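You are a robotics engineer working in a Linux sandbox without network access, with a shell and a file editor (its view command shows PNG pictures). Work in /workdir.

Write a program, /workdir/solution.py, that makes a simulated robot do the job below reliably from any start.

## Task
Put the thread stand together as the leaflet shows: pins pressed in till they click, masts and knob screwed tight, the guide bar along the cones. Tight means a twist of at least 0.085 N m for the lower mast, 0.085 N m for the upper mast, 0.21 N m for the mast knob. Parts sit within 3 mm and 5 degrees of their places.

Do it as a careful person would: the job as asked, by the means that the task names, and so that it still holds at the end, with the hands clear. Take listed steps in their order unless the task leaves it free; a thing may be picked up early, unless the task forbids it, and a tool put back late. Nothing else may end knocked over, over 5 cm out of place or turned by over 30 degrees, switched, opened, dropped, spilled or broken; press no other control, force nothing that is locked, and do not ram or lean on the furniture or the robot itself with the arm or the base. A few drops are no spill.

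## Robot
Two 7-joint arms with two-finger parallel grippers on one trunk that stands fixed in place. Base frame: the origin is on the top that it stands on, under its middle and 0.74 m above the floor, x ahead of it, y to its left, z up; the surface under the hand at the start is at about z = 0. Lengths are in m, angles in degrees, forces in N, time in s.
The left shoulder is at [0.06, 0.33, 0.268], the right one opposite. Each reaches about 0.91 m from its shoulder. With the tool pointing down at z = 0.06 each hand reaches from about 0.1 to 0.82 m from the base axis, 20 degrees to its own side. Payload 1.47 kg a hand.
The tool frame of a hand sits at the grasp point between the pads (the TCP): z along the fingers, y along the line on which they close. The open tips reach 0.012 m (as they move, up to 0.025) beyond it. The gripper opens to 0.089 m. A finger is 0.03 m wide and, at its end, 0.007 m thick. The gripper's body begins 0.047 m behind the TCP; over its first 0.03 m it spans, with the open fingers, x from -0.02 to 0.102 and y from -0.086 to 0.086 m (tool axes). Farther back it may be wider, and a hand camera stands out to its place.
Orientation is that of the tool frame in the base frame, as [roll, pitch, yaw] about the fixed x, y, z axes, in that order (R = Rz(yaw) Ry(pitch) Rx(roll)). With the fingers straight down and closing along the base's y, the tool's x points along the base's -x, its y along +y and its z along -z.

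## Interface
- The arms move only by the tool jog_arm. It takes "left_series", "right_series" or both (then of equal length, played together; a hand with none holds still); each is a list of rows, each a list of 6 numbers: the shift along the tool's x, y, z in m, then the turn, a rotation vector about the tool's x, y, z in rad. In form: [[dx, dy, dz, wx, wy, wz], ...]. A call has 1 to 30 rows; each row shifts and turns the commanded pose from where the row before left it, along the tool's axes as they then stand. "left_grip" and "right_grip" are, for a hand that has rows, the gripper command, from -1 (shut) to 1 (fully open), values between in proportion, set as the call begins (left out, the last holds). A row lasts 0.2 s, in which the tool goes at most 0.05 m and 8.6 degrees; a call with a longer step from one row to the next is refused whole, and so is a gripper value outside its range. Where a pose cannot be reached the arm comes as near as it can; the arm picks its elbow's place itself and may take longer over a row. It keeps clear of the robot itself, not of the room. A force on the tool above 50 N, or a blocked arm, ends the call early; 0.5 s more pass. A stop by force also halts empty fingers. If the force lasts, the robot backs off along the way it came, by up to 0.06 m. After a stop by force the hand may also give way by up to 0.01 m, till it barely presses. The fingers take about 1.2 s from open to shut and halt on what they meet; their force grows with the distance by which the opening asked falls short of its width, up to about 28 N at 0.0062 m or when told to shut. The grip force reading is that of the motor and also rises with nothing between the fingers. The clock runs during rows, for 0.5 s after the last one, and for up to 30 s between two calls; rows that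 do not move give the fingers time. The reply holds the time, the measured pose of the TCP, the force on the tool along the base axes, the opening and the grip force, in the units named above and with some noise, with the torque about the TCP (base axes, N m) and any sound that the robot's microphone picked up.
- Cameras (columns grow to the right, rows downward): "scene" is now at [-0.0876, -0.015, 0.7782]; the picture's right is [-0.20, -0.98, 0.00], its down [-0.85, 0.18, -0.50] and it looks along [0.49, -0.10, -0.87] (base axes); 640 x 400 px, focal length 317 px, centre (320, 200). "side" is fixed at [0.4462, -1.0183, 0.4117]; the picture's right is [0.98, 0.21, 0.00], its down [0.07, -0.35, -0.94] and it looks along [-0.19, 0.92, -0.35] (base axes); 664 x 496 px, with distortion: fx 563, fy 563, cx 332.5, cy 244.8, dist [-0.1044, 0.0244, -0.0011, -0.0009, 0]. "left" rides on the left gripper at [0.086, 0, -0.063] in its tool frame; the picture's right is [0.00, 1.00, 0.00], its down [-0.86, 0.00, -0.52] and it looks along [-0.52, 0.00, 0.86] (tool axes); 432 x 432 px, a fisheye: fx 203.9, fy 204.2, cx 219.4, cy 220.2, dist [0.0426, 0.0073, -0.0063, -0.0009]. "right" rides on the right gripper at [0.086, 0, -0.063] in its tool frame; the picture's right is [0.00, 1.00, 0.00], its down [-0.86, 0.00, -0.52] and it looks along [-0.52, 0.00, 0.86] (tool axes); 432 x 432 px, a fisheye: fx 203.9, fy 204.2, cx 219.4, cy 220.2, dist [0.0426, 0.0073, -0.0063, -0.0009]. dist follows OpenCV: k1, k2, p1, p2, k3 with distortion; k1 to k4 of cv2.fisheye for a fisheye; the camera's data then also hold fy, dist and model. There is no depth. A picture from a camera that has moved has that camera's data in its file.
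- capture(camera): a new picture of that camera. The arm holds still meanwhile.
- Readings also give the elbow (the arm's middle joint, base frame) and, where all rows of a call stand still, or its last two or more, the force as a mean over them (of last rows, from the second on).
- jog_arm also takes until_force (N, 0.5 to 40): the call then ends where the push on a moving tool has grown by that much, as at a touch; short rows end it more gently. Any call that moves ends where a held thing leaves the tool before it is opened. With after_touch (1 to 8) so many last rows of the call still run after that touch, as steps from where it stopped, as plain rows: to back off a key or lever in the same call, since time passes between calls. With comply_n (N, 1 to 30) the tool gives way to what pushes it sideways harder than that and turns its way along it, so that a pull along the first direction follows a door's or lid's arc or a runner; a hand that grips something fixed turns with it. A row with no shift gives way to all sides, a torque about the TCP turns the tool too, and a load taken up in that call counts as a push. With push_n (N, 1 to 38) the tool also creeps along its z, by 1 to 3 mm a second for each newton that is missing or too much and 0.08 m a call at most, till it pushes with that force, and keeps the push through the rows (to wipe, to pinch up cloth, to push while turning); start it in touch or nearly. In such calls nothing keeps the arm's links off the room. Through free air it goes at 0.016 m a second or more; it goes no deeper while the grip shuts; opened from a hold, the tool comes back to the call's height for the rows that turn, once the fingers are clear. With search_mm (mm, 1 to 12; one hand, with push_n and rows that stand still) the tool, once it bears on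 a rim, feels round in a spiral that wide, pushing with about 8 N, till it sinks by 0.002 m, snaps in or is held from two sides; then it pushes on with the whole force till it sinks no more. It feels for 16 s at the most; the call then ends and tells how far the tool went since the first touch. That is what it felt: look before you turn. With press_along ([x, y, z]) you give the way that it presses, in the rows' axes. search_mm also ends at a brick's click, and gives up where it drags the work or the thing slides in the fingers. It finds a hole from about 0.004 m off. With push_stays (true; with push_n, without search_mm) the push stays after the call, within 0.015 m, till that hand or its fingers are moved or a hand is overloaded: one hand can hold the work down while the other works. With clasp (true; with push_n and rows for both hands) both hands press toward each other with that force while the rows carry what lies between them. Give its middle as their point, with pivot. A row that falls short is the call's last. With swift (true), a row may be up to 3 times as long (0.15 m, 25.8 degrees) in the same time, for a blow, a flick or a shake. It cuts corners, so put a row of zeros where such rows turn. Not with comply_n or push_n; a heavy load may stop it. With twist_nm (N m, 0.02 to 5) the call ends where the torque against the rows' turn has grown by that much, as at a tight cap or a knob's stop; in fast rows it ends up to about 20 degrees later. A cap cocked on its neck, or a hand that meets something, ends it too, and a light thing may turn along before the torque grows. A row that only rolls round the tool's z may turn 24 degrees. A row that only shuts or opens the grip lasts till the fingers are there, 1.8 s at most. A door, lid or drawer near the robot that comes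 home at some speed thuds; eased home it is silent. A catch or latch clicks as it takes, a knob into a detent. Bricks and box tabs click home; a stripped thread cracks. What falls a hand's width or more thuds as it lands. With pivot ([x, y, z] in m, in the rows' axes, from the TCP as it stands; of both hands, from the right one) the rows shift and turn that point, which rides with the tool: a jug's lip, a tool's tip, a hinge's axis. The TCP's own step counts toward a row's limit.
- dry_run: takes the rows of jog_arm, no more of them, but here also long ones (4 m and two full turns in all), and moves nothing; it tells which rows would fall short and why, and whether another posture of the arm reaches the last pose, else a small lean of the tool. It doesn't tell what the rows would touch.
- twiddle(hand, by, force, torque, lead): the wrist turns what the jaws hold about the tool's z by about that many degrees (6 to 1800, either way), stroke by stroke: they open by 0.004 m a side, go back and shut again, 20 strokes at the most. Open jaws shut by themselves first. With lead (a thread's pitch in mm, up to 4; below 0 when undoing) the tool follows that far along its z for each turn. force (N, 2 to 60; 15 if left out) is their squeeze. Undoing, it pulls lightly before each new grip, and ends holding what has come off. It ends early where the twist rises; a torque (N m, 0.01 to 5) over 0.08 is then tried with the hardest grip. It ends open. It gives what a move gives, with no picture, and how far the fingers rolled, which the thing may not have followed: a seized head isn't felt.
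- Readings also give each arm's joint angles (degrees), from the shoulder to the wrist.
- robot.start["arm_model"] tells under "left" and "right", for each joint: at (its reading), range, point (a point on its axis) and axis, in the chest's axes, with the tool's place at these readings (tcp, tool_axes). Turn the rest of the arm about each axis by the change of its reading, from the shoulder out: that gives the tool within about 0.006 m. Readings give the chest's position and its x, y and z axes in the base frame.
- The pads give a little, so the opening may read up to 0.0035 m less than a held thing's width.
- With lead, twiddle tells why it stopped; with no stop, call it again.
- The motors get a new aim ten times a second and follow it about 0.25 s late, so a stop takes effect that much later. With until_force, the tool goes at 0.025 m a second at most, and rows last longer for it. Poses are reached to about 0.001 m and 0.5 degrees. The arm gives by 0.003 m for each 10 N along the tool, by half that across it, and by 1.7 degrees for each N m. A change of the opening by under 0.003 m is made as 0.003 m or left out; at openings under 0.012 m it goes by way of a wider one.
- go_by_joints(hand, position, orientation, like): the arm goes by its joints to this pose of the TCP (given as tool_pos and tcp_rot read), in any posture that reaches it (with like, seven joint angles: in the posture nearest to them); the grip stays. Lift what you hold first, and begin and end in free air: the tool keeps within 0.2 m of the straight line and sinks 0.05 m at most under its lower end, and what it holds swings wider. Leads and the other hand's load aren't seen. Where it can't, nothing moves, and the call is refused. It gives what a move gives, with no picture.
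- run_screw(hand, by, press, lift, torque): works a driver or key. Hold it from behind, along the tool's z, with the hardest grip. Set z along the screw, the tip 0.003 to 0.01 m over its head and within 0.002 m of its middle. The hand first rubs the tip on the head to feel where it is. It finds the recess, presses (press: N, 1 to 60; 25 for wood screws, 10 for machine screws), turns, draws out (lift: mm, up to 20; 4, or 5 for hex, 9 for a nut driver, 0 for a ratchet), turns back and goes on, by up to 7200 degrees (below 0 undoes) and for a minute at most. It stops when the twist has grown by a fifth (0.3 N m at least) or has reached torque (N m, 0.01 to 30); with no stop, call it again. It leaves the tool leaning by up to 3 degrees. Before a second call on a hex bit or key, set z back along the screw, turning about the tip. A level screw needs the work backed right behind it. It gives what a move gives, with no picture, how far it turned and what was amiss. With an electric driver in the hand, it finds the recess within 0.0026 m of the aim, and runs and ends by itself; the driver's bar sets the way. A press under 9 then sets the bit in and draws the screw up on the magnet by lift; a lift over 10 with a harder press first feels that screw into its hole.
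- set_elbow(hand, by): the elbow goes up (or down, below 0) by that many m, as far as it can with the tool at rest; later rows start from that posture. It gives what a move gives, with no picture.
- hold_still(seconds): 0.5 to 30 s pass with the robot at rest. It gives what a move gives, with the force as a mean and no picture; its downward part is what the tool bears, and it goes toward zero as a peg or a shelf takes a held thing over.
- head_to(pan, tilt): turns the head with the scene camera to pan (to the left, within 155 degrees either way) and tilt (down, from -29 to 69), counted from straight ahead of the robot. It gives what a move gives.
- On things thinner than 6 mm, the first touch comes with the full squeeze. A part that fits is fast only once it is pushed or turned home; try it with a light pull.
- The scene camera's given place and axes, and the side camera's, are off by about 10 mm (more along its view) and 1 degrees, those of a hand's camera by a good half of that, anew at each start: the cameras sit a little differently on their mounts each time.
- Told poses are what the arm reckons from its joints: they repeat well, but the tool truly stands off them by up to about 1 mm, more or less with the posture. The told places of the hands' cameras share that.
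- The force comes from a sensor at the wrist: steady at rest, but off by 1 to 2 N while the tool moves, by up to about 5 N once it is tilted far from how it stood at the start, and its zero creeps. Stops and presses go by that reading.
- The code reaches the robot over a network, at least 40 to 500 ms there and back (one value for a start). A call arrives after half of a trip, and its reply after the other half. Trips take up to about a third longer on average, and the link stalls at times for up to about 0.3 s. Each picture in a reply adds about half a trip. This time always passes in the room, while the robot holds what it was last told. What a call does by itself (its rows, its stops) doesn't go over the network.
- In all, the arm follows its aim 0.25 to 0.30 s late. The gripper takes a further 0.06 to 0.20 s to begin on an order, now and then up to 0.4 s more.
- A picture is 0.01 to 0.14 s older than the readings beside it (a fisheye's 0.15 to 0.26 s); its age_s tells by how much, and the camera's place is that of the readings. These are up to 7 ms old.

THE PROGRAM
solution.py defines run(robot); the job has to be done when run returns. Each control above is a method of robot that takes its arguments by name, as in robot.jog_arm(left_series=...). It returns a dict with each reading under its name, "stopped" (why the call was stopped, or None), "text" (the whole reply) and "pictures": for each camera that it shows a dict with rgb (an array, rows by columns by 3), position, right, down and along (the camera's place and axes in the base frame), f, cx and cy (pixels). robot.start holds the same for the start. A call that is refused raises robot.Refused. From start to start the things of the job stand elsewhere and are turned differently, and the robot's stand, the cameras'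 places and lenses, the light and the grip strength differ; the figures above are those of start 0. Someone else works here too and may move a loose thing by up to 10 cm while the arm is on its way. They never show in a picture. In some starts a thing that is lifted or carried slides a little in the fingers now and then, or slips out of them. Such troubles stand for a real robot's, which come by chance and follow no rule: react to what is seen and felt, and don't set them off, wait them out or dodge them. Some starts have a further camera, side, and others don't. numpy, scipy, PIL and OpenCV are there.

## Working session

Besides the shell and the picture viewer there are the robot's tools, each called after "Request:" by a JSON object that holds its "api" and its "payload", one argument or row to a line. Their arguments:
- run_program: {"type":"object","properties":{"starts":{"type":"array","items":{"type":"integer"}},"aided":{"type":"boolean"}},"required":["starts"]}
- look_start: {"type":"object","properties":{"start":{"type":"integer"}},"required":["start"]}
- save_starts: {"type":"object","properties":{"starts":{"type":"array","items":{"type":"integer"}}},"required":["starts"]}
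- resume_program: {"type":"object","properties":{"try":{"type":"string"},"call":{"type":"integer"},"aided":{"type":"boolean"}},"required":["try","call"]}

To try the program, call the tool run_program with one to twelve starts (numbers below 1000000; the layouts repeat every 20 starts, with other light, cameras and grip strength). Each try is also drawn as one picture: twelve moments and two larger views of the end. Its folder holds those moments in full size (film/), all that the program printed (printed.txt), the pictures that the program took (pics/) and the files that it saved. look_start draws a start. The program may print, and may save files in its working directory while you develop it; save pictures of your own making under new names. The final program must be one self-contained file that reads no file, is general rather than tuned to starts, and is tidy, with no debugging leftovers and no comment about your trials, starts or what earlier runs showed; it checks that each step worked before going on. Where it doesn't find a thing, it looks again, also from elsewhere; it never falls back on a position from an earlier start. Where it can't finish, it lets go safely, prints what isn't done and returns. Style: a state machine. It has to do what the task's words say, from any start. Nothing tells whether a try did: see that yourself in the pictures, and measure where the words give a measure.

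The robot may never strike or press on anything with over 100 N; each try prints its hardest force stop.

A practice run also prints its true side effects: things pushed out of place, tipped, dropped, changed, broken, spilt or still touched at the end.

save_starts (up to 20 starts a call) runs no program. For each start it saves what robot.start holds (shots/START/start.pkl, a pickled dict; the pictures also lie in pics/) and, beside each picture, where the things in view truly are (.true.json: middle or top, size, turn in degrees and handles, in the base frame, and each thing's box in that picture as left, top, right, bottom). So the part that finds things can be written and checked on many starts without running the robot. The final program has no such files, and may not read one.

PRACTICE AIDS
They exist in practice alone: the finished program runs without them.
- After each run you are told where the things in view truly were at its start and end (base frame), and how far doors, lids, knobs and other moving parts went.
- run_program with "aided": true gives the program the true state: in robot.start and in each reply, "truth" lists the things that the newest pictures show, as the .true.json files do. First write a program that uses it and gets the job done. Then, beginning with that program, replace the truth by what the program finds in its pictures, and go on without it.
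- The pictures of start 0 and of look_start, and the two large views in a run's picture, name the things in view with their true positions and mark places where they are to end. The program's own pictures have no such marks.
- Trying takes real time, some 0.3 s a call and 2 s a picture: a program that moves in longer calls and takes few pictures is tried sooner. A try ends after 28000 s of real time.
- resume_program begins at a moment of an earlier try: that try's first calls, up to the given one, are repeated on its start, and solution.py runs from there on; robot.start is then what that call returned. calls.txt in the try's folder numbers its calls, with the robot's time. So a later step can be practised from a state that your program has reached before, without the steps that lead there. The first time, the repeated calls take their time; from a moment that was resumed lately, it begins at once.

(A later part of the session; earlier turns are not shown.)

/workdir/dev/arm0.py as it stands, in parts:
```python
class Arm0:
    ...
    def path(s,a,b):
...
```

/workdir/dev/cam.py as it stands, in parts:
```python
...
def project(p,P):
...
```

```bash
cd /workdir && cat src/00_head.py src/10_geometry.py dev/build.sh dev/arm0.py dev/exp_collect.py dev/cam.py
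```

```text
"""Puts the thread stand together in the order of its leaflet.

The hand cameras are first calibrated on the stand's base.  A state machine
then takes each part through FIND, PICK, (RIGHT,) FIT and CHECK.  Parts are
located by fitting their outlines to the pictures; every move is checked
against what is known to stand on the table.  Lengths are in metres and
angles in degrees; a pose is a 4 x 4 matrix in the robot's base frame.
"""
import itertools
from dataclasses import dataclass, field

import cv2
import numpy as np
from scipy.optimize import least_squares
from scipy.spatial.transform import Rotation
# ---------------------------------------------------------------- geometry

X, Y, Z = np.eye(3)
DOWN = np.diag([1.0, -1.0, -1.0])  # fingers down, hand camera on the +x side


def unit(v):
    return v / (np.linalg.norm(v, axis=-1, keepdims=True) + 1e-12)


def wrap(angle):
    return (angle + 180.0) % 360.0 - 180.0


def bearing(v):
    return float(np.degrees(np.arctan2(v[1], v[0])))


def heading(angle):
    return np.array([np.cos(np.radians(angle)), np.sin(np.radians(angle)), 0.0])


def flat(v):
    return np.array([v[0], v[1], 0.0])


def gap(a, b):
    """Level distance between two points."""
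    return float(np.hypot(a[0] - b[0], a[1] - b[1]))


def between(a, b):
    """Angle between two directions."""
    return float(np.degrees(np.arccos(np.clip(unit(a) @ unit(b), -1.0, 1.0))))


def turn(axis, angle):
    return Rotation.from_rotvec(unit(np.asarray(axis, float)) * np.radians(angle)).as_matrix()


def swing(a, b):
    """The smallest rotation that takes direction a to direction b."""
    axis = np.cross(a, b)
    if np.linalg.norm(axis) < 1e-9:
        axis = np.cross(a, X if abs(a[0]) < 0.9 else Y)
    return turn(axis, between(a, b))


def frame(position=(0.0, 0.0, 0.0), rotation=np.eye(3)):
    pose = np.eye(4)
    pose[:3, :3], pose[:3, 3] = rotation, position
    return pose


def twisted(vector):
    """The pose given by a shift and a rotation vector."""
    return frame(vector[:3], Rotation.from_rotvec(vector[3:]).as_matrix())


def shifted(pose, shift):
    return frame(pose[:3, 3] + shift, pose[:3, :3])


def apply(pose, points):
    return np.asarray(points, float) @ pose[:3, :3].T + pose[:3, 3]


def inverse(pose):
    return frame(-pose[:3, :3].T @ pose[:3, 3], pose[:3, :3].T)


def tool_rotation(yaw, along=-Z):
    """The tool pointing `along`, its camera on the side given by yaw."""
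    return swing(-Z, along) @ turn(Z, yaw) @ DOWN


def tool_yaw(rotation):
    return bearing((swing(rotation[:, 2], -Z) @ rotation)[:, 0])


def step_between(a, b):
    """The jog row that leads from tool pose a to tool pose b."""
    step = inverse(a) @ b
    return np.r_[step[:3, 3], Rotation.from_matrix(step[:3, :3]).as_rotvec()]
#!/bin/bash
cd /workdir
python3 - "$@" <<'P'
import glob,sys
fs=sorted(glob.glob('src/*.py'))+sys.argv[1:]
open('solution.py','w').write('\n\n\n'.join(open(f).read().strip('\n') for f in fs)+'\n')
P
python3 -m py_compile solution.py && wc -l solution.py
class Arm0:
    def __init__(s,robot,name,st):
        s.r=robot; s.name=name; s.st=st
        s.foot=flat(robot.start['arm_model'][name]['point'][0])
    def rd(s,k): return s.st['last'][s.name+'_'+k]
    @property
    def pose(s): return frame(s.rd('tool_pos'),Rotation.from_euler('xyz',s.rd('tcp_rot'),degrees=True).as_matrix())
    def path(s,a,b):
        ra,rb=a[:3,3]-s.foot,b[:3,3]-s.foot
        ya=bearing(ra)+wrap(tool_yaw(a[:3,:3])-bearing(ra))
        if np.allclose(a,s.pose):
            g=bearing(ra)+s.sign*s.rd('joint angles')[6]; ya=g+wrap(ya-g)
        yb=bearing(rb)+wrap(tool_yaw(b[:3,:3])-bearing(rb))
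        n=int(max(1,np.ceil(np.linalg.norm(ra-rb)/0.04),np.ceil(np.hypot(yb-ya,between(a[:3,2],b[:3,2]))/7.5)))
        out=[]; rmin=min(0.22,gap(ra,0*Z),gap(rb,0*Z))
        for t in np.linspace(0,1,n+1)[1:]:
            p=ra+(rb-ra)*t; p[:2]*=max(1,rmin/np.hypot(*p[:2]))
            out.append(frame(p+s.foot,tool_rotation(ya+(yb-ya)*t,unit(a[:3,2]*(1-t)+b[:3,2]*t))))
        return out
    def jog(s,rows,grip=None,**k):
        if grip is not None: k[s.name+'_grip']=float(np.clip(grip/0.089*2-1,-1,1))
        s.st['last']=s.r.jog_arm(**{s.name+'_series':[list(map(float,r)) for r in rows]},**k); return s.st['last']
    def go(s,*goals,rest=0,**k):
        P=[s.pose]
        for g in goals: P+=s.path(P[-1],g)
        rows=[]
        for a,b in zip(P,P[1:]):
            r=step_between(a,b)
            if np.linalg.norm(r[:3])>0.049:
                m=a@twisted(r/2); rows+=[r/2,step_between(m,b)]
            else: rows.append(r)
        rows+=[np.zeros(6)]*rest
        for i in range(0,len(rows),30):
            r=s.jog(rows[i:i+30],**k)
            if r['stopped']: print('stopped',r['stopped']); return False
        e=np.linalg.norm(step_between(s.pose,goals[-1])[:3])
        if e>0.01: raise RuntimeError('short %s %.3f %s'%(s.name,e,s.rd('joint angles')))
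        return True
    def cap(s,tag,cam=None):
        cam=cam or s.name
        r=s.r.capture(camera=cam); p=r['pictures'][cam]; p.update(tag=tag,cam=cam,tool=s.pose,truth=r.get('truth'),joints=s.rd('joint angles'),width=s.rd('grip_width'))
        s.st['pics'].append(p); return p
import pickle,time
exec(open('/workdir/dev/arm0.py').read())
def run(robot):
    t0=time.time()
    st={'last':robot.start,'pics':[]}
    L,R=Arm0(robot,'left',st),Arm0(robot,'right',st); L.sign=1; R.sign=-1
    T=robot.start['truth']
    g=lambda n:[t for t in T if n in t['name']]
    base=g('base')[0]; c=flat(base['centre']); by=base['yaw']+90
    def at(a,p,phi): return frame(p,tool_rotation(bearing(np.array(p)-a.foot)+phi))
    try:
        R.go(at(R,[0.25,-0.55,0.33],0))
        for a,sg in ((L,1),(R,-1)):
            first=True
            for phi,z,d in ((-130*sg,0.17,0),(-50*sg,0.17,0),(30*sg,0.17,0),(-110*sg,0.14,0.08)):
                p=at(a,c+Z*z+heading(by+90)*sg*d,phi)
                a.go(*([shifted(p,Z*0.13)] if first else []),p,rest=2); first=False
                q=a.cap('cal')
            a.go(shifted(a.pose,Z*0.16))
            if a is L:
                for p,phi in (([0.2,0.08,0.3],70),([0.3,0.2,0.3],-90),([0.32,0.4,0.3],0),([0.15,0.56,0.3],20)):
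                    a.go(at(a,p,phi),rest=2); q=a.cap('survey')
            else:
                for p,phi in (([0.35,-0.2,0.3],90),([0.4,-0.35,0.3],0),([0.45,-0.55,0.3],-90),([0.2,-0.6,0.3],-30)):
                    a.go(at(a,p,phi),rest=2); q=a.cap('survey')
        R.cap('scene','scene')
        m=flat(g('lower mast')[0]['centre'])
        R.go(at(R,m+Z*0.3,80),at(R,m+Z*0.17,80),rest=2,grip=0.035); R.cap('premast')
        R.go(at(R,m+Z*0.088,80)); R.jog([np.zeros(6)],grip=0); R.cap('held')
        R.go(at(R,m+Z*0.11,80)); R.go(at(R,m+Z*0.22,80))
        for i in range(9):
            q=R.cap('held')
            t=[t for t in q['truth'] if 'lower mast' in t['name']]
            if t: print(round(st['last']['clock']),(apply(inverse(R.pose),t[0]['centre'])*1000).round(0).astype(int),t[0]['tilt'],end='; ')
            if R.rd('grip_width')<0.01: break
            R.go(at(R,(c if i%2==0 else m)+Z*0.22,80))
    finally:
        pickle.dump(st['pics'],open('pics.pkl','wb')); print('real',round(time.time()-t0))
import numpy as np, cv2
def project(p,P):
    P=np.asarray(P,float); d=P-np.array(p['position'])
    x=d@np.array(p['right']); y=d@np.array(p['down']); z=d@np.array(p['along'])
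    fy=p.get('fy',p['f'])
    if p.get('model')=='fisheye':
        r=np.hypot(x,y)+1e-12; t=np.arctan2(r,z); k=p['dist']; t2=t*t
        td=t*(1+t2*(k[0]+t2*(k[1]+t2*(k[2]+t2*k[3]))))
        return np.stack([p['cx']+p['f']*td*x/r,p['cy']+fy*td*y/r],-1)
    x=x/z;y=y/z
    if p.get('model')=='radial':
        k=p['dist']; r2=x*x+y*y; s=1+k[0]*r2+k[1]*r2*r2
        x,y=x*s+2*k[2]*x*y+k[3]*(r2+2*x*x),y*s+k[2]*(r2+2*y*y)+2*k[3]*x*y
    return np.stack([p['cx']+p['f']*x,p['cy']+fy*y],-1)
```

```bash
cd /workdir && cat > dev/mont.py <<'E'
import numpy as np, cv2
def mont(ims,cols,name,scale=1):
    ims=[cv2.resize(i,None,fx=scale,fy=scale,interpolation=cv2.INTER_CUBIC) if scale!=1 else i for i in ims]
    h=max(i.shape[0] for i in ims); w=max(i.shape[1] for i in ims)
    rows=(len(ims)+cols-1)//cols
    M=np.zeros((rows*h,cols*w,3),np.uint8)
    for k,i in enumerate(ims):
        if i.ndim==2: i=np.dstack([i]*3)
        M[k//cols*h:k//cols*h+i.shape[0],k%cols*w:k%cols*w+i.shape[1]]=i
    cv2.imwrite(name,M[...,::-1])
E
python3 - <<'E'
import pickle,sys
sys.path.insert(0,'dev')
from mont import mont
P=pickle.load(open('runs/012_start20/pics.pkl','rb'))
mont([p['rgb'] for p in P[:16]],4,'pics/m.png')
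for t in P[16]['truth']: print({k:v for k,v in t.items() if k not in('box',)})
E
```

```text
{'name': 'thread stand base', 'centre': [0.253, -0.08, 0.017], 'size': [0.25, 0.15, 0.034], 'yaw': -97.0, 'tilt': 0, 'foot_top_z': [0.0, 0.034]}
{'name': 'cone holder', 'centre': [0.216, 0.298, 0.026], 'size': [0.049, 0.049, 0.035], 'yaw': 168.0, 'tilt': 0, 'foot_top_z': [0.008, 0.043]}
{'name': 'quilting thread cone', 'centre': [0.348, -0.398, 0.058], 'size': [0.056, 0.056, 0.1], 'yaw': 82.0, 'tilt': 0, 'foot_top_z': [0.008, 0.108]}
{'name': 'cone holder', 'centre': [0.311, 0.224, 0.026], 'size': [0.049, 0.049, 0.035], 'yaw': -171.0, 'tilt': 0, 'foot_top_z': [0.008, 0.043]}
{'name': 'quilting thread cone', 'centre': [0.428, -0.514, 0.022], 'size': [0.056, 0.056, 0.1], 'yaw': 87.0, 'tilt': 95, 'foot_top_z': [-0.019, 0.063]}
{'name': 'cone holder', 'centre': [0.389, 0.052, 0.023], 'size': [0.049, 0.049, 0.035], 'yaw': -25.0, 'tilt': 14, 'foot_top_z': [-0.002, 0.047]}
{'name': 'quilting thread cone', 'centre': [0.424, -0.206, 0.022], 'size': [0.056, 0.056, 0.1], 'yaw': -34.0, 'tilt': 95, 'foot_top_z': [-0.019, 0.063]}
{'name': 'stand pincushion', 'centre': [0.254, 0.099, 0.027], 'size': [0.039, 0.039, 0.038], 'yaw': -133.0, 'tilt': 0, 'foot_top_z': [0.008, 0.047]}
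{'name': 'guide bar', 'centre': [0.166, -0.361, 0.022], 'size': [0.21, 0.02, 0.008], 'yaw': -97.0, 'tilt': 0, 'foot_top_z': [0.018, 0.026]}
{'name': 'cone pin', 'centre': [0.387, 0.242, 0.053], 'size': [0.016, 0.016, 0.085], 'yaw': -97.0, 'tilt': 0, 'foot_top_z': [0.01, 0.095]}
{'name': 'cone pin', 'centre': [0.379, 0.177, 0.053], 'size': [0.016, 0.016, 0.085], 'yaw': -97.0, 'tilt': 0, 'foot_top_z': [0.01, 0.095]}
{'name': 'cone pin', 'centre': [0.371, 0.113, 0.053], 'size': [0.016, 0.016, 0.085], 'yaw': -97.0, 'tilt': 0, 'foot_top_z': [0.01, 0.095]}
{'name': 'lower mast', 'centre': [0.245, -0.285, 0.067], 'size': [0.016, 0.016, 0.118], 'yaw': -97.0, 'tilt': 0, 'foot_top_z': [0.008, 0.126]}
{'name': 'upper mast', 'centre': [0.225, -0.454, 0.06], 'size': [0.016, 0.016, 0.103], 'yaw': -97.0, 'tilt': 0, 'foot_top_z': [0.008, 0.111]}
{'name': 'mast knob', 'centre': [0.233, -0.339, 0.019], 'size': [0.03, 0.03, 0.021], 'yaw': 171.0, 'tilt': 0, 'foot_top_z': [0.008, 0.029]}
{'name': 'cone board', 'centre': [0.253, -0.372, 0.011], 'size': [0.26, 0.24, 0.021], 'yaw': -97.0, 'tilt': 0, 'foot_top_z': [0.0, 0.021]}
```

View /workdir/pics/m.png

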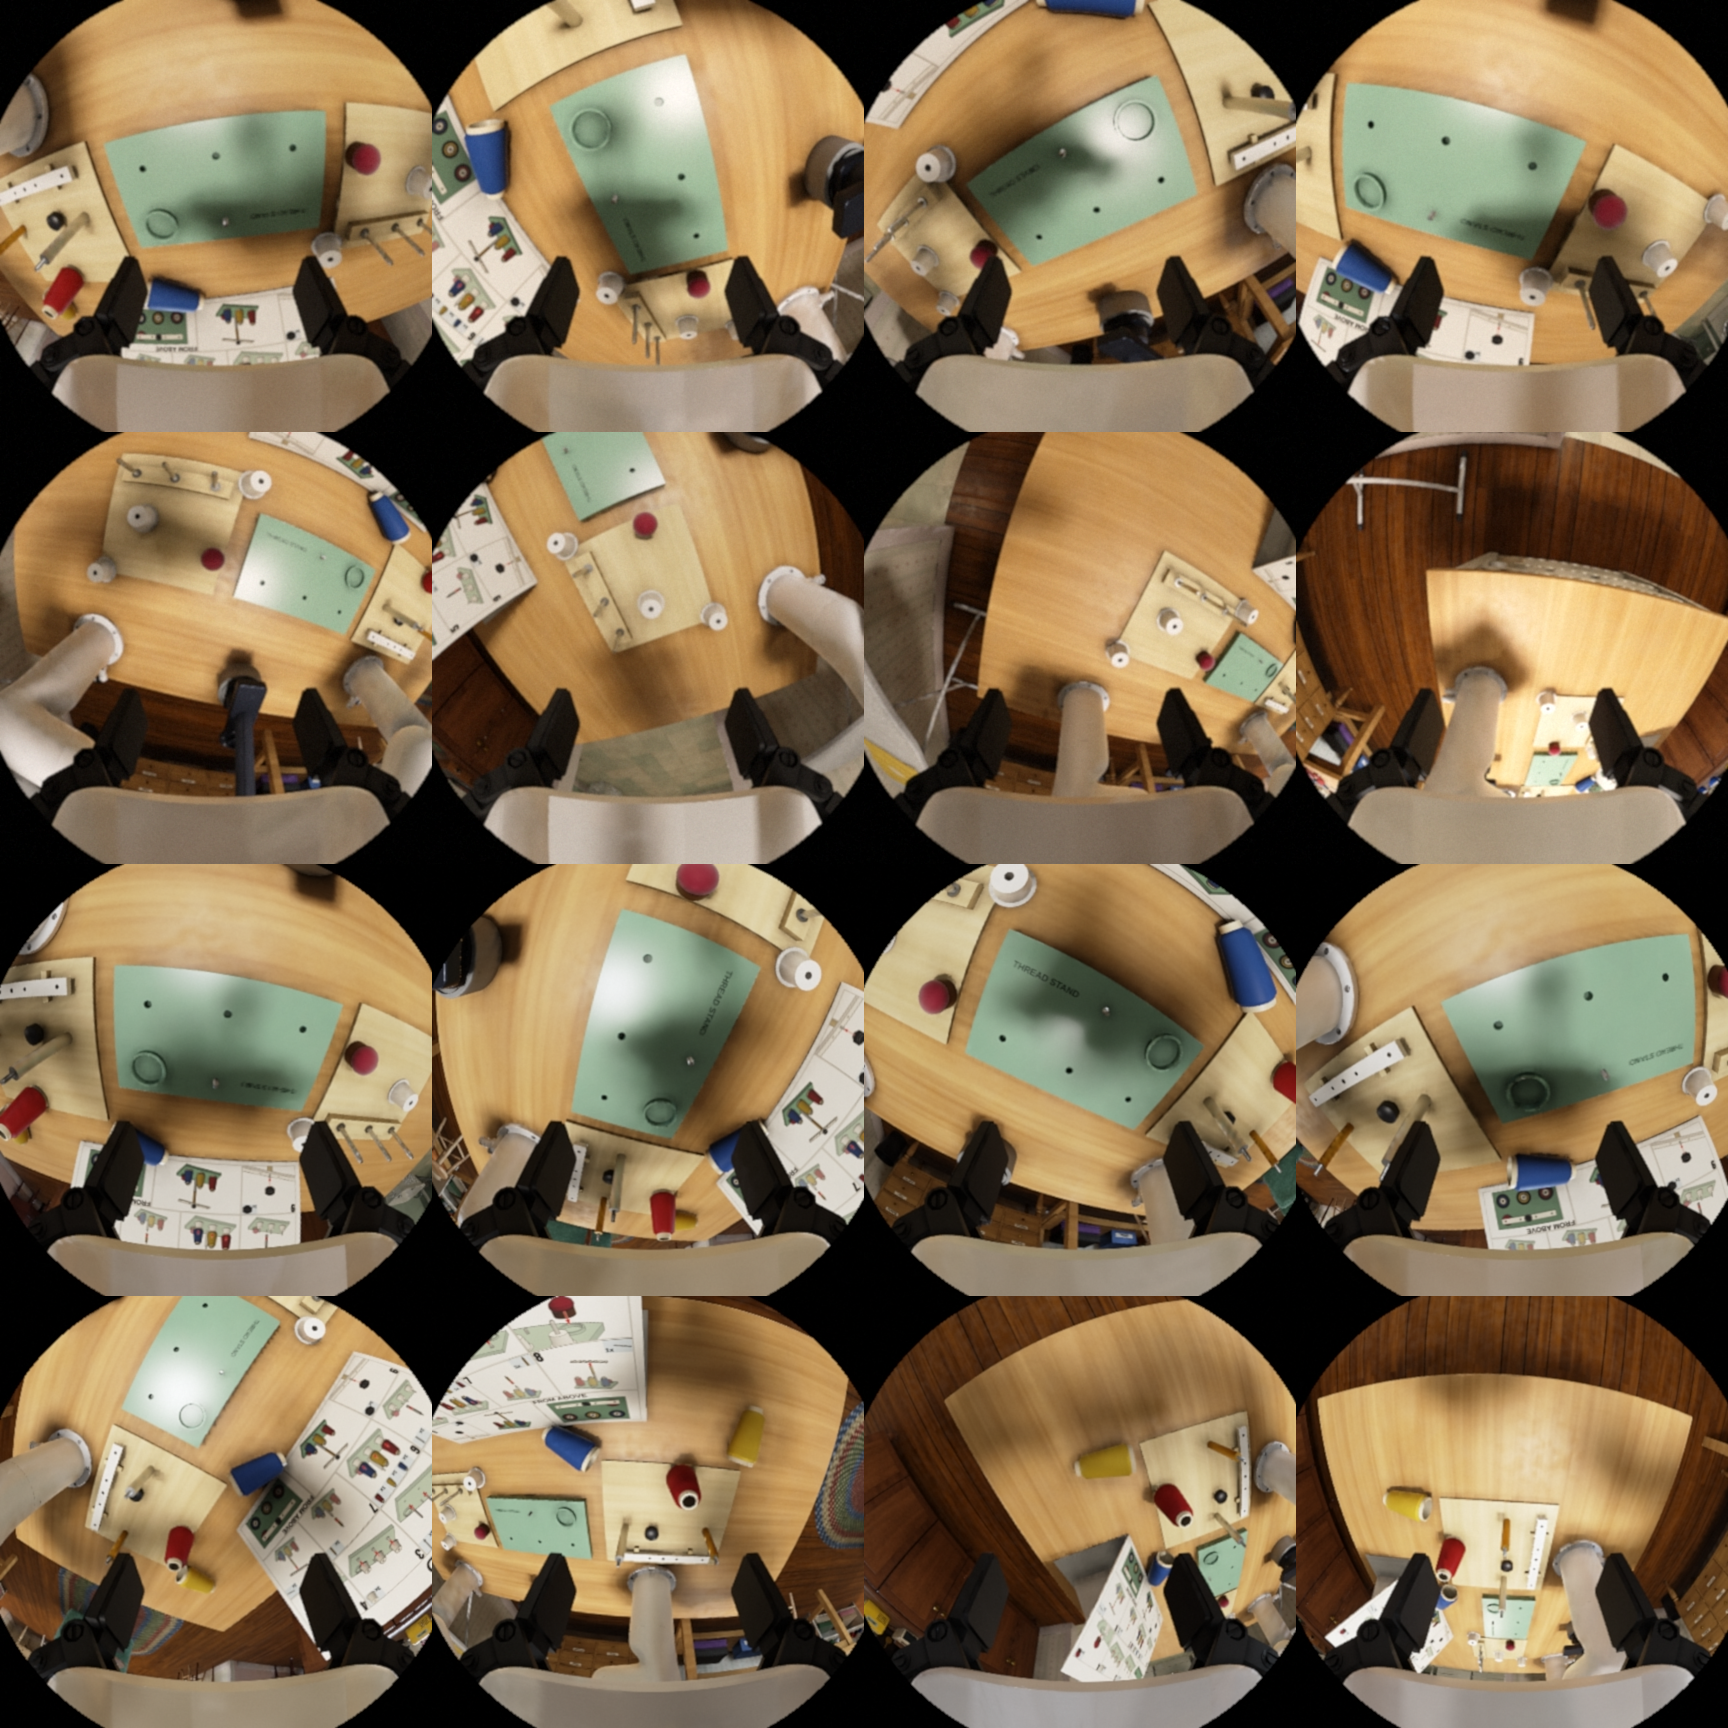

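```bash
cd /workdir && python3 - <<'E'
import pickle,sys
sys.path.insert(0,'dev')
from mont import mont
ims=[]
for n in range(20):
    s=pickle.load(open(f'shots/{n}/start.pkl','rb'))
    ims.append(s['pictures']['scene']['rgb'])
mont(ims,4,'pics/m.png',0.75)
print(s.keys(), s['pictures'].keys(), s['pictures']['scene'].keys())
E
```

```text
dict_keys(['stopped', 'text', 'clock', 'left_tool_pos', 'left_tcp_rot', 'left_force', 'left_moment', 'left_grip_width', 'left_finger_force', 'left_joint angles', 'left_elbow', 'right_tool_pos', 'right_tcp_rot', 'right_force', 'right_moment', 'right_grip_width', 'right_finger_force', 'right_joint angles', 'right_elbow', 'chest position', 'chest axes', 'head pan, tilt', 'pictures', 'arm_model']) dict_keys(['scene', 'right', 'left', 'side']) dict_keys(['position', 'right', 'down', 'along', 'f', 'cx', 'cy', 'age_s', 'rgb'])
```

View /workdir/pics/m.png

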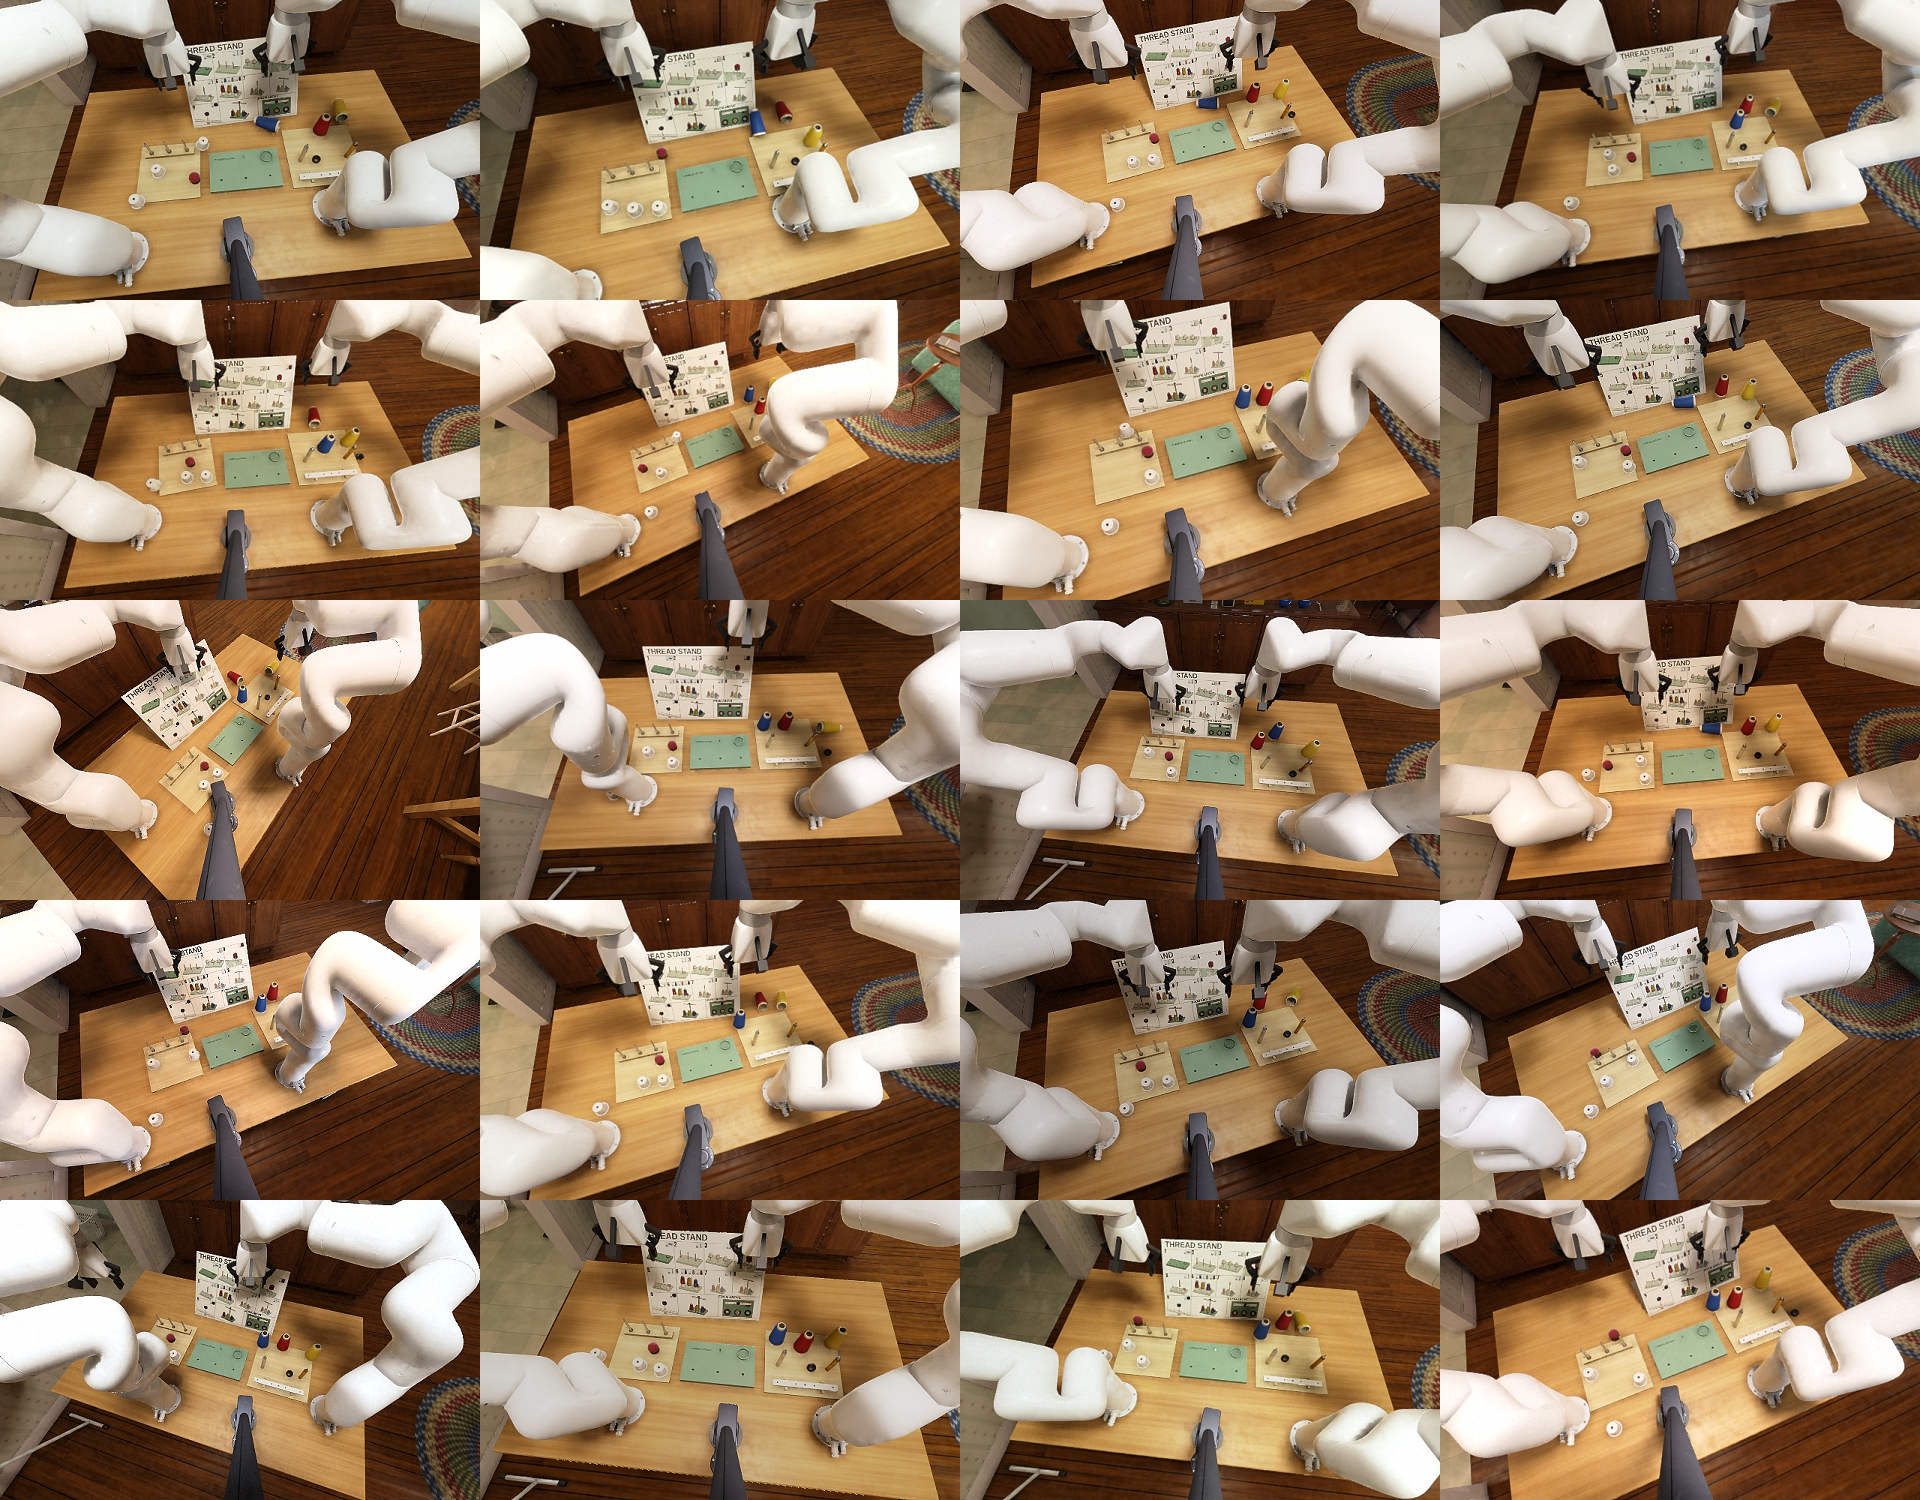

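```bash
cd /workdir && python3 - <<'E'
import pickle,sys,json,glob,numpy as np,cv2
sys.path.insert(0,'dev')
from mont import mont
from cam import project
ims=[]
for n in (0,1,2,7,11):
    s=pickle.load(open(f'shots/{n}/start.pkl','rb'))
    T=[]
    for f in glob.glob(f'shots/{n}/pics/*.true.json'):
        d=json.load(open(f)); T+= d if isinstance(d,list) else d.get('things',d.get('truth',[]))
    base=[t for t in T if 'base' in t['name']][0]
    cones=[t for t in T if t['name'].endswith('thread cone') and t['tilt']>30]
    c=min(cones,key=lambda t:np.linalg.norm(np.array(t['centre'])-base['centre']))
    lf=[t for t in T if 'leaflet' in t['name']]
    print(n,c['centre'],c['tilt'],base['centre'],base['yaw'],lf[0] if lf else None)
    for cam in ('scene','right','left','side'):
        if cam not in s['pictures']: ims.append(np.zeros((100,100,3),np.uint8)); continue
        p=s['pictures'][cam]; u,v=project(p,c['centre']).astype(int)
        im=np.pad(p['rgb'],((300,300),(300,300),(0,0)))[v+250:v+350,u+250:u+350]
        ims.append(im if im.shape==(100,100,3) else np.zeros((100,100,3),np.uint8))
mont([ims[j*4+i] for i in range(4) for j in range(5)],5,'pics/m.png',3.2)
E
```

```text
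0 [0.424, -0.206, 0.022] 95 [0.253, -0.08, 0.017] -97.0 {'name': 'thread stand leaflet', 'centre': [0.56, -0.139, 0.133], 'size': [0.42, 0.193, 0.265], 'yaw': -94.0, 'tilt': 0, 'foot_top_z': [0.0, 0.265], 'box': [433, 120, 582, 377]}
1 [0.403, -0.358, 0.043] 63 [0.237, -0.134, 0.017] -98.0 {'name': 'thread stand leaflet', 'centre': [0.545, -0.175, 0.133], 'size': [0.42, 0.193, 0.265], 'yaw': -97.0, 'tilt': 0, 'foot_top_z': [0.0, 0.265], 'box': [379, 127, 580, 409]}
2 [0.492, -0.157, 0.022] 95 [0.314, -0.101, 0.017] -83.0 None
7 [0.452, -0.246, 0.022] 95 [0.271, -0.134, 0.017] -91.0 None
11 [0.466, -0.112, 0.022] 95 [0.279, -0.027, 0.017] -82.0 {'name': 'thread stand leaflet', 'centre': [0.576, 0.003, 0.133], 'size': [0.42, 0.193, 0.265], 'yaw': -80.0, 'tilt': 0, 'foot_top_z': [0.0, 0.265], 'box': [277, 109, 488, 302]}
```

View /workdir/pics/m.png

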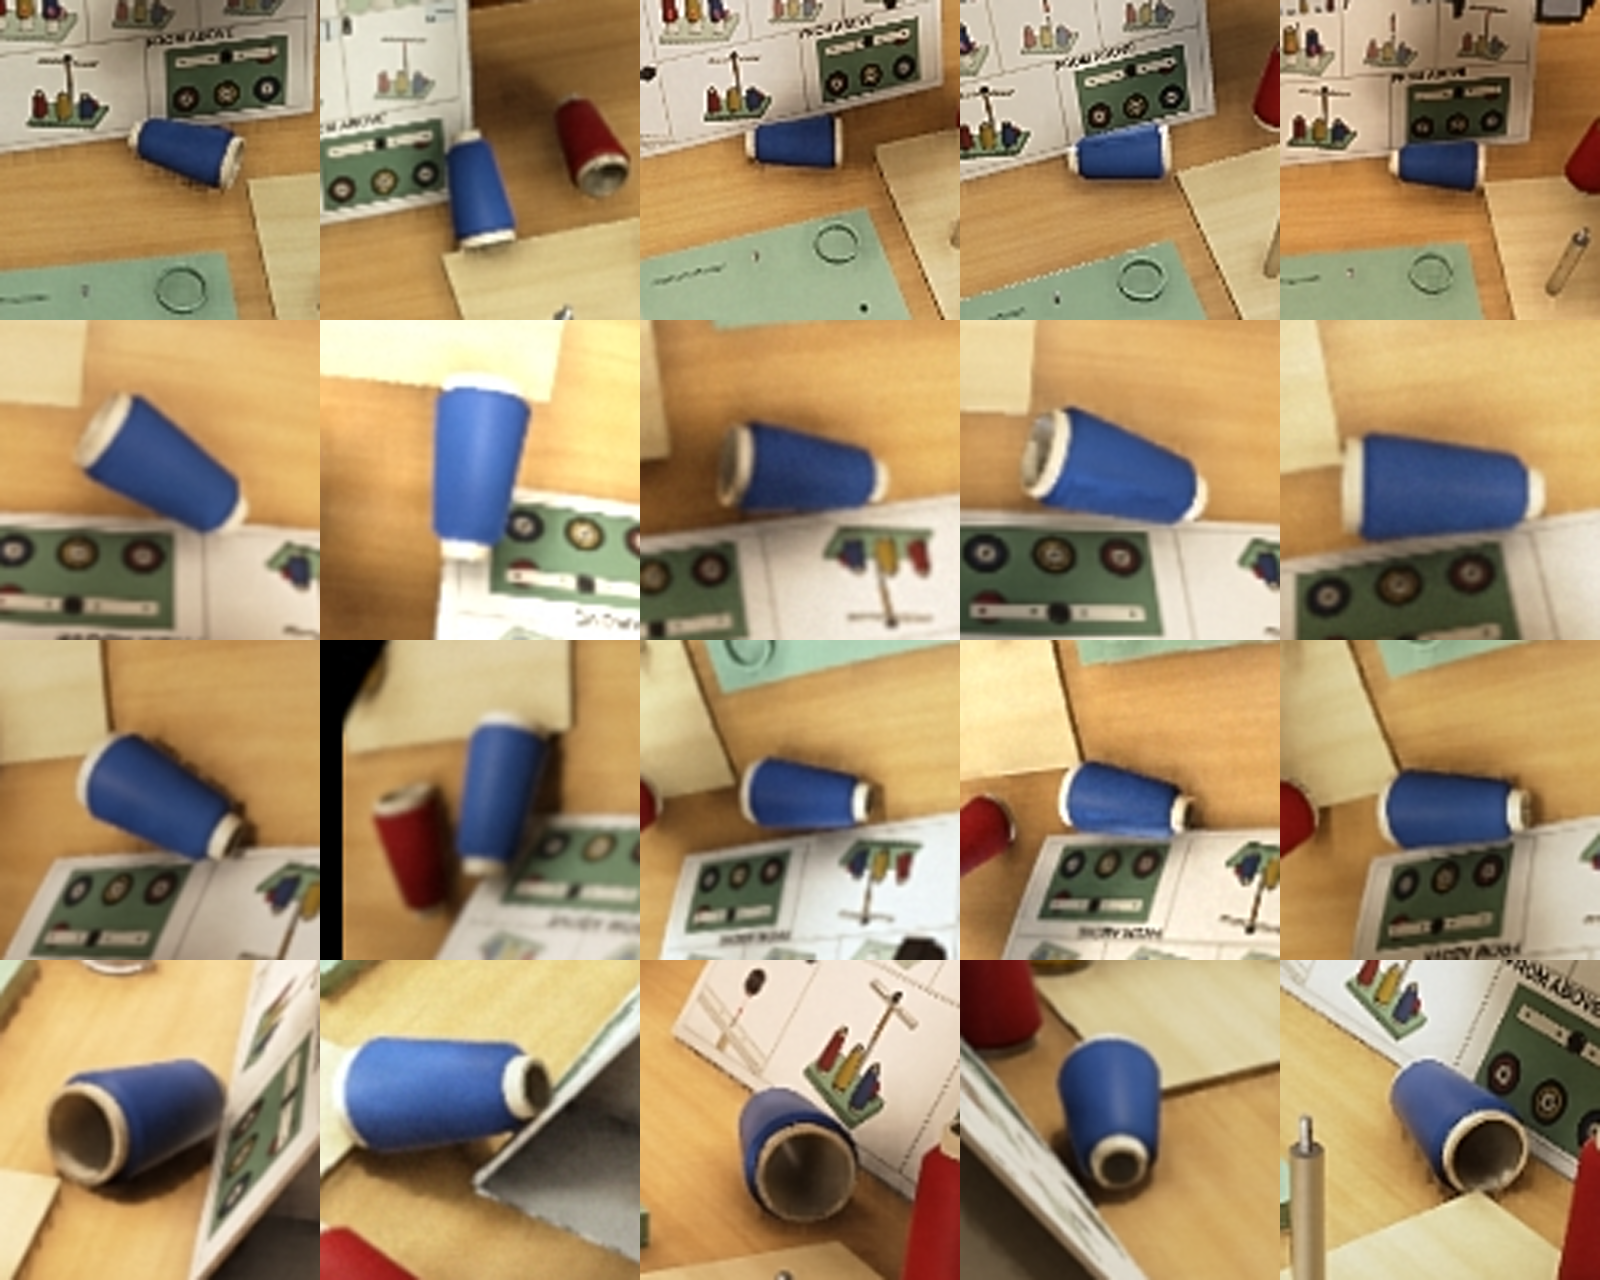

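```bash
cd /workdir && cat > /tmp/col.py <<'E'
import pickle,sys,json,glob,numpy as np,cv2
sys.path.insert(0,'dev')
from cam import project
np.set_printoptions(precision=2,suppress=True,linewidth=200)
def col(p,P):
    uv=project(p,P); ok=(np.hypot(uv[:,0]-216,uv[:,1]-216)<190)&(uv[:,1]<255)
    if ok.mean()<.9: return None
    c=np.median(p['rgb'][uv[ok,1].round().astype(int),uv[ok,0].round().astype(int)],0)+1.
    return c
f=lambda c: np.array([np.log(c[0]/c[1]),np.log(c[1]/c[2]),c.max()])
rng=np.random.default_rng(0)
for st in (17,20,21,24,28,29,12,15):
    P=pickle.load(open(f'runs/012_start{st}/pics.pkl','rb'))
    T=P[16]['truth']; base=[t for t in T if 'base' in t['name']][0]
    for cam,idx in (('L',range(0,8)),('R',range(8,16))):
        out={}
        for i in idx:
            p=P[i]
            c=col(p,np.array(base['centre'])+rng.uniform(-.05,.05,(200,3))*[1,2,0])
            if c is not None: out.setdefault('base',[]).append(f(c))
            c=col(p,np.array([.13,-.08,0])+rng.uniform(-.02,.02,(200,3))*[1,2,0])
            if c is not None: out.setdefault('wood',[]).append(f(c))
            out.setdefault('grip',[]).append(f(np.median(p['rgb'][380:420,130:300].reshape(-1,3),0)))
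        print(st,cam,' | '.join('%s %s±%s v%d-%d'%(k,np.median(v,0)[:2],np.std(v,0)[:2],np.min(v,0)[2],np.max(v,0)[2]) for k,v in sorted(out.items())))
E
python3 /tmp/col.py; python3 -c "
import pickle;P=pickle.load(open('runs/012_start17/pics.pkl','rb'));print({k:v for k,v in P[0].items() if k not in ('rgb','truth')})"
```

```text
17 L base [-0.1   0.22]±[0.03 0.04] v166-229 | grip [0.14 0.19]±[0.03 0.04] v133-221 | wood [0.2  0.51]±[0.   0.01] v242-246
17 R base [-0.1   0.26]±[0.01 0.02] v146-222 | grip [0.17 0.26]±[0.05 0.08] v119-191 | wood [0.19 0.46]±[0.02 0.06] v225-246
20 L base [-0.15  0.19]±[0.01 0.02] v139-189 | grip [0.11 0.15]±[0.03 0.03] v120-194 | wood [0.2  0.41]±[0.02 0.05] v217-225
20 R base [-0.17  0.16]±[0.01 0.02] v130-189 | grip [0.1  0.15]±[0.03 0.08] v123-163 | wood [0.16 0.34]±[0.01 0.03] v210-212
21 L base [-0.17  0.16]±[0.01 0.01] v159-196 | grip [0.1  0.15]±[0.04 0.05] v111-201 | wood [0.15 0.33]±[0.03 0.07] v216-224
21 R base [-0.16  0.21]±[0.05 0.06] v146-233 | grip [0.13 0.19]±[0.04 0.08] v141-212 | wood [0.15 0.36]±[0.02 0.05] v238-256
24 L base [-0.08  0.21]±[0.02 0.02] v178-225 | grip [0.13 0.12]±[0.05 0.06] v141-245 | wood [0.15 0.36]±[0.03 0.05] v247-256
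24 R base [-0.11  0.2 ]±[0.01 0.01] v132-181 | grip [0.09 0.11]±[0.08 0.11] v133-216 | wood [0.13 0.35]±[0.01 0.03] v207-212
28 L base [-0.04  0.23]±[0.01 0.03] v171-214 | grip [0.21 0.23]±[0.05 0.07] v137-239 | wood [0.2  0.42]±[0.03 0.09] v243-250
28 R base [-0.07  0.27]±[0.02 0.09] v88-227 | grip [0.15 0.17]±[0.03 0.04] v157-200 | wood [0.2  0.48]±[0. 0.] v230-230
29 L base [-0.09  0.22]±[0.03 0.04] v176-241 | grip [0.17 0.19]±[0.03 0.05] v136-218 | wood [0.17 0.46]±[0.01 0.02] v252-256
29 R base [-0.15  0.2 ]±[0.02 0.03] v123-204 | grip [0.12 0.23]±[0.04 0.1 ] v149-192 | wood [0.11 0.35]±[0.03 0.08] v203-229
12 L base [-0.1  0.2]±[0.01 0.01] v158-196 | grip [0.13 0.08]±[0.05 0.06] v121-241 | wood [0.19 0.41]±[0.01 0.05] v236-251
12 R base [-0.1  0.2]±[0.04 0.02] v118-200 | grip [0.16 0.14]±[0.07 0.11] v151-240 | wood [0.19 0.4 ]±[0. 0.] v225-225
15 L base [-0.11  0.18]±[0.02 0.02] v168-211 | grip [0.14 0.17]±[0.05 0.06] v138-214 | wood [0.15 0.39]±[0.01 0.05] v238-241
15 R base [-0.16  0.2 ]±[0.03 0.05] v107-169 | grip [0.1  0.16]±[0.03 0.06] v137-179 | wood [0.15 0.44]±[0. 0.] v195-195
{'position': array([0.1485, 0.0578, 0.2327]), 'right': array([0.1478, 0.9891, 0.0033]), 'down': array([ 0.8465, -0.1283,  0.5168]), 'along': array([ 0.5116, -0.0736, -0.8561]), 'f': 203.9, 'cx': 219.4, 'cy': 220.2, 'fy': 204.2, 'dist': array([ 0.0426,  0.0073, -0.0063, -0.0009]), 'model': 'fisheye', 'age_s': 0.259, 'tag': 'cal', 'cam': 'left', 'tool': array([[-0.98901436,  0.14780617,  0.00198413,  0.234     ],
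       [ 0.14780919,  0.98901481,  0.00146818,  0.0442    ],
       [-0.00174533,  0.00174533, -0.99999695,  0.17      ],
       [ 0.        ,  0.        ,  0.        ,  1.        ]]), 'joints': [56.1, -22.3, 2.6, 148.9, 1.0, 53.4, -130.7], 'width': 0.0888}
```

```bash
cd /workdir && python3 - <<'E'
import pickle,sys,json,glob,numpy as np,cv2
sys.path.insert(0,'dev')
from mont import mont
from cam import project
ims=[]
for st in (17,20,21,24,28,29,12,15):
    P=pickle.load(open(f'runs/012_start{st}/pics.pkl','rb'))
    T=P[16]['truth']
    pins=np.mean([t['centre'] for t in T if t['name']=='cone pin'],0); m=[t['centre'] for t in T if t['name']=='lower mast'][0]
    for i,c in ((4,pins),(5,pins),(13,m),(17,m)):
        p=P[i]; u,v=project(p,c).astype(int)
        ims.append(np.pad(p['rgb'],((300,300),(300,300),(0,0)))[v+230:v+370,u+230:u+370])
mont(ims,8,'pics/m.png',1.75)
E
```

```text
(no output)
```

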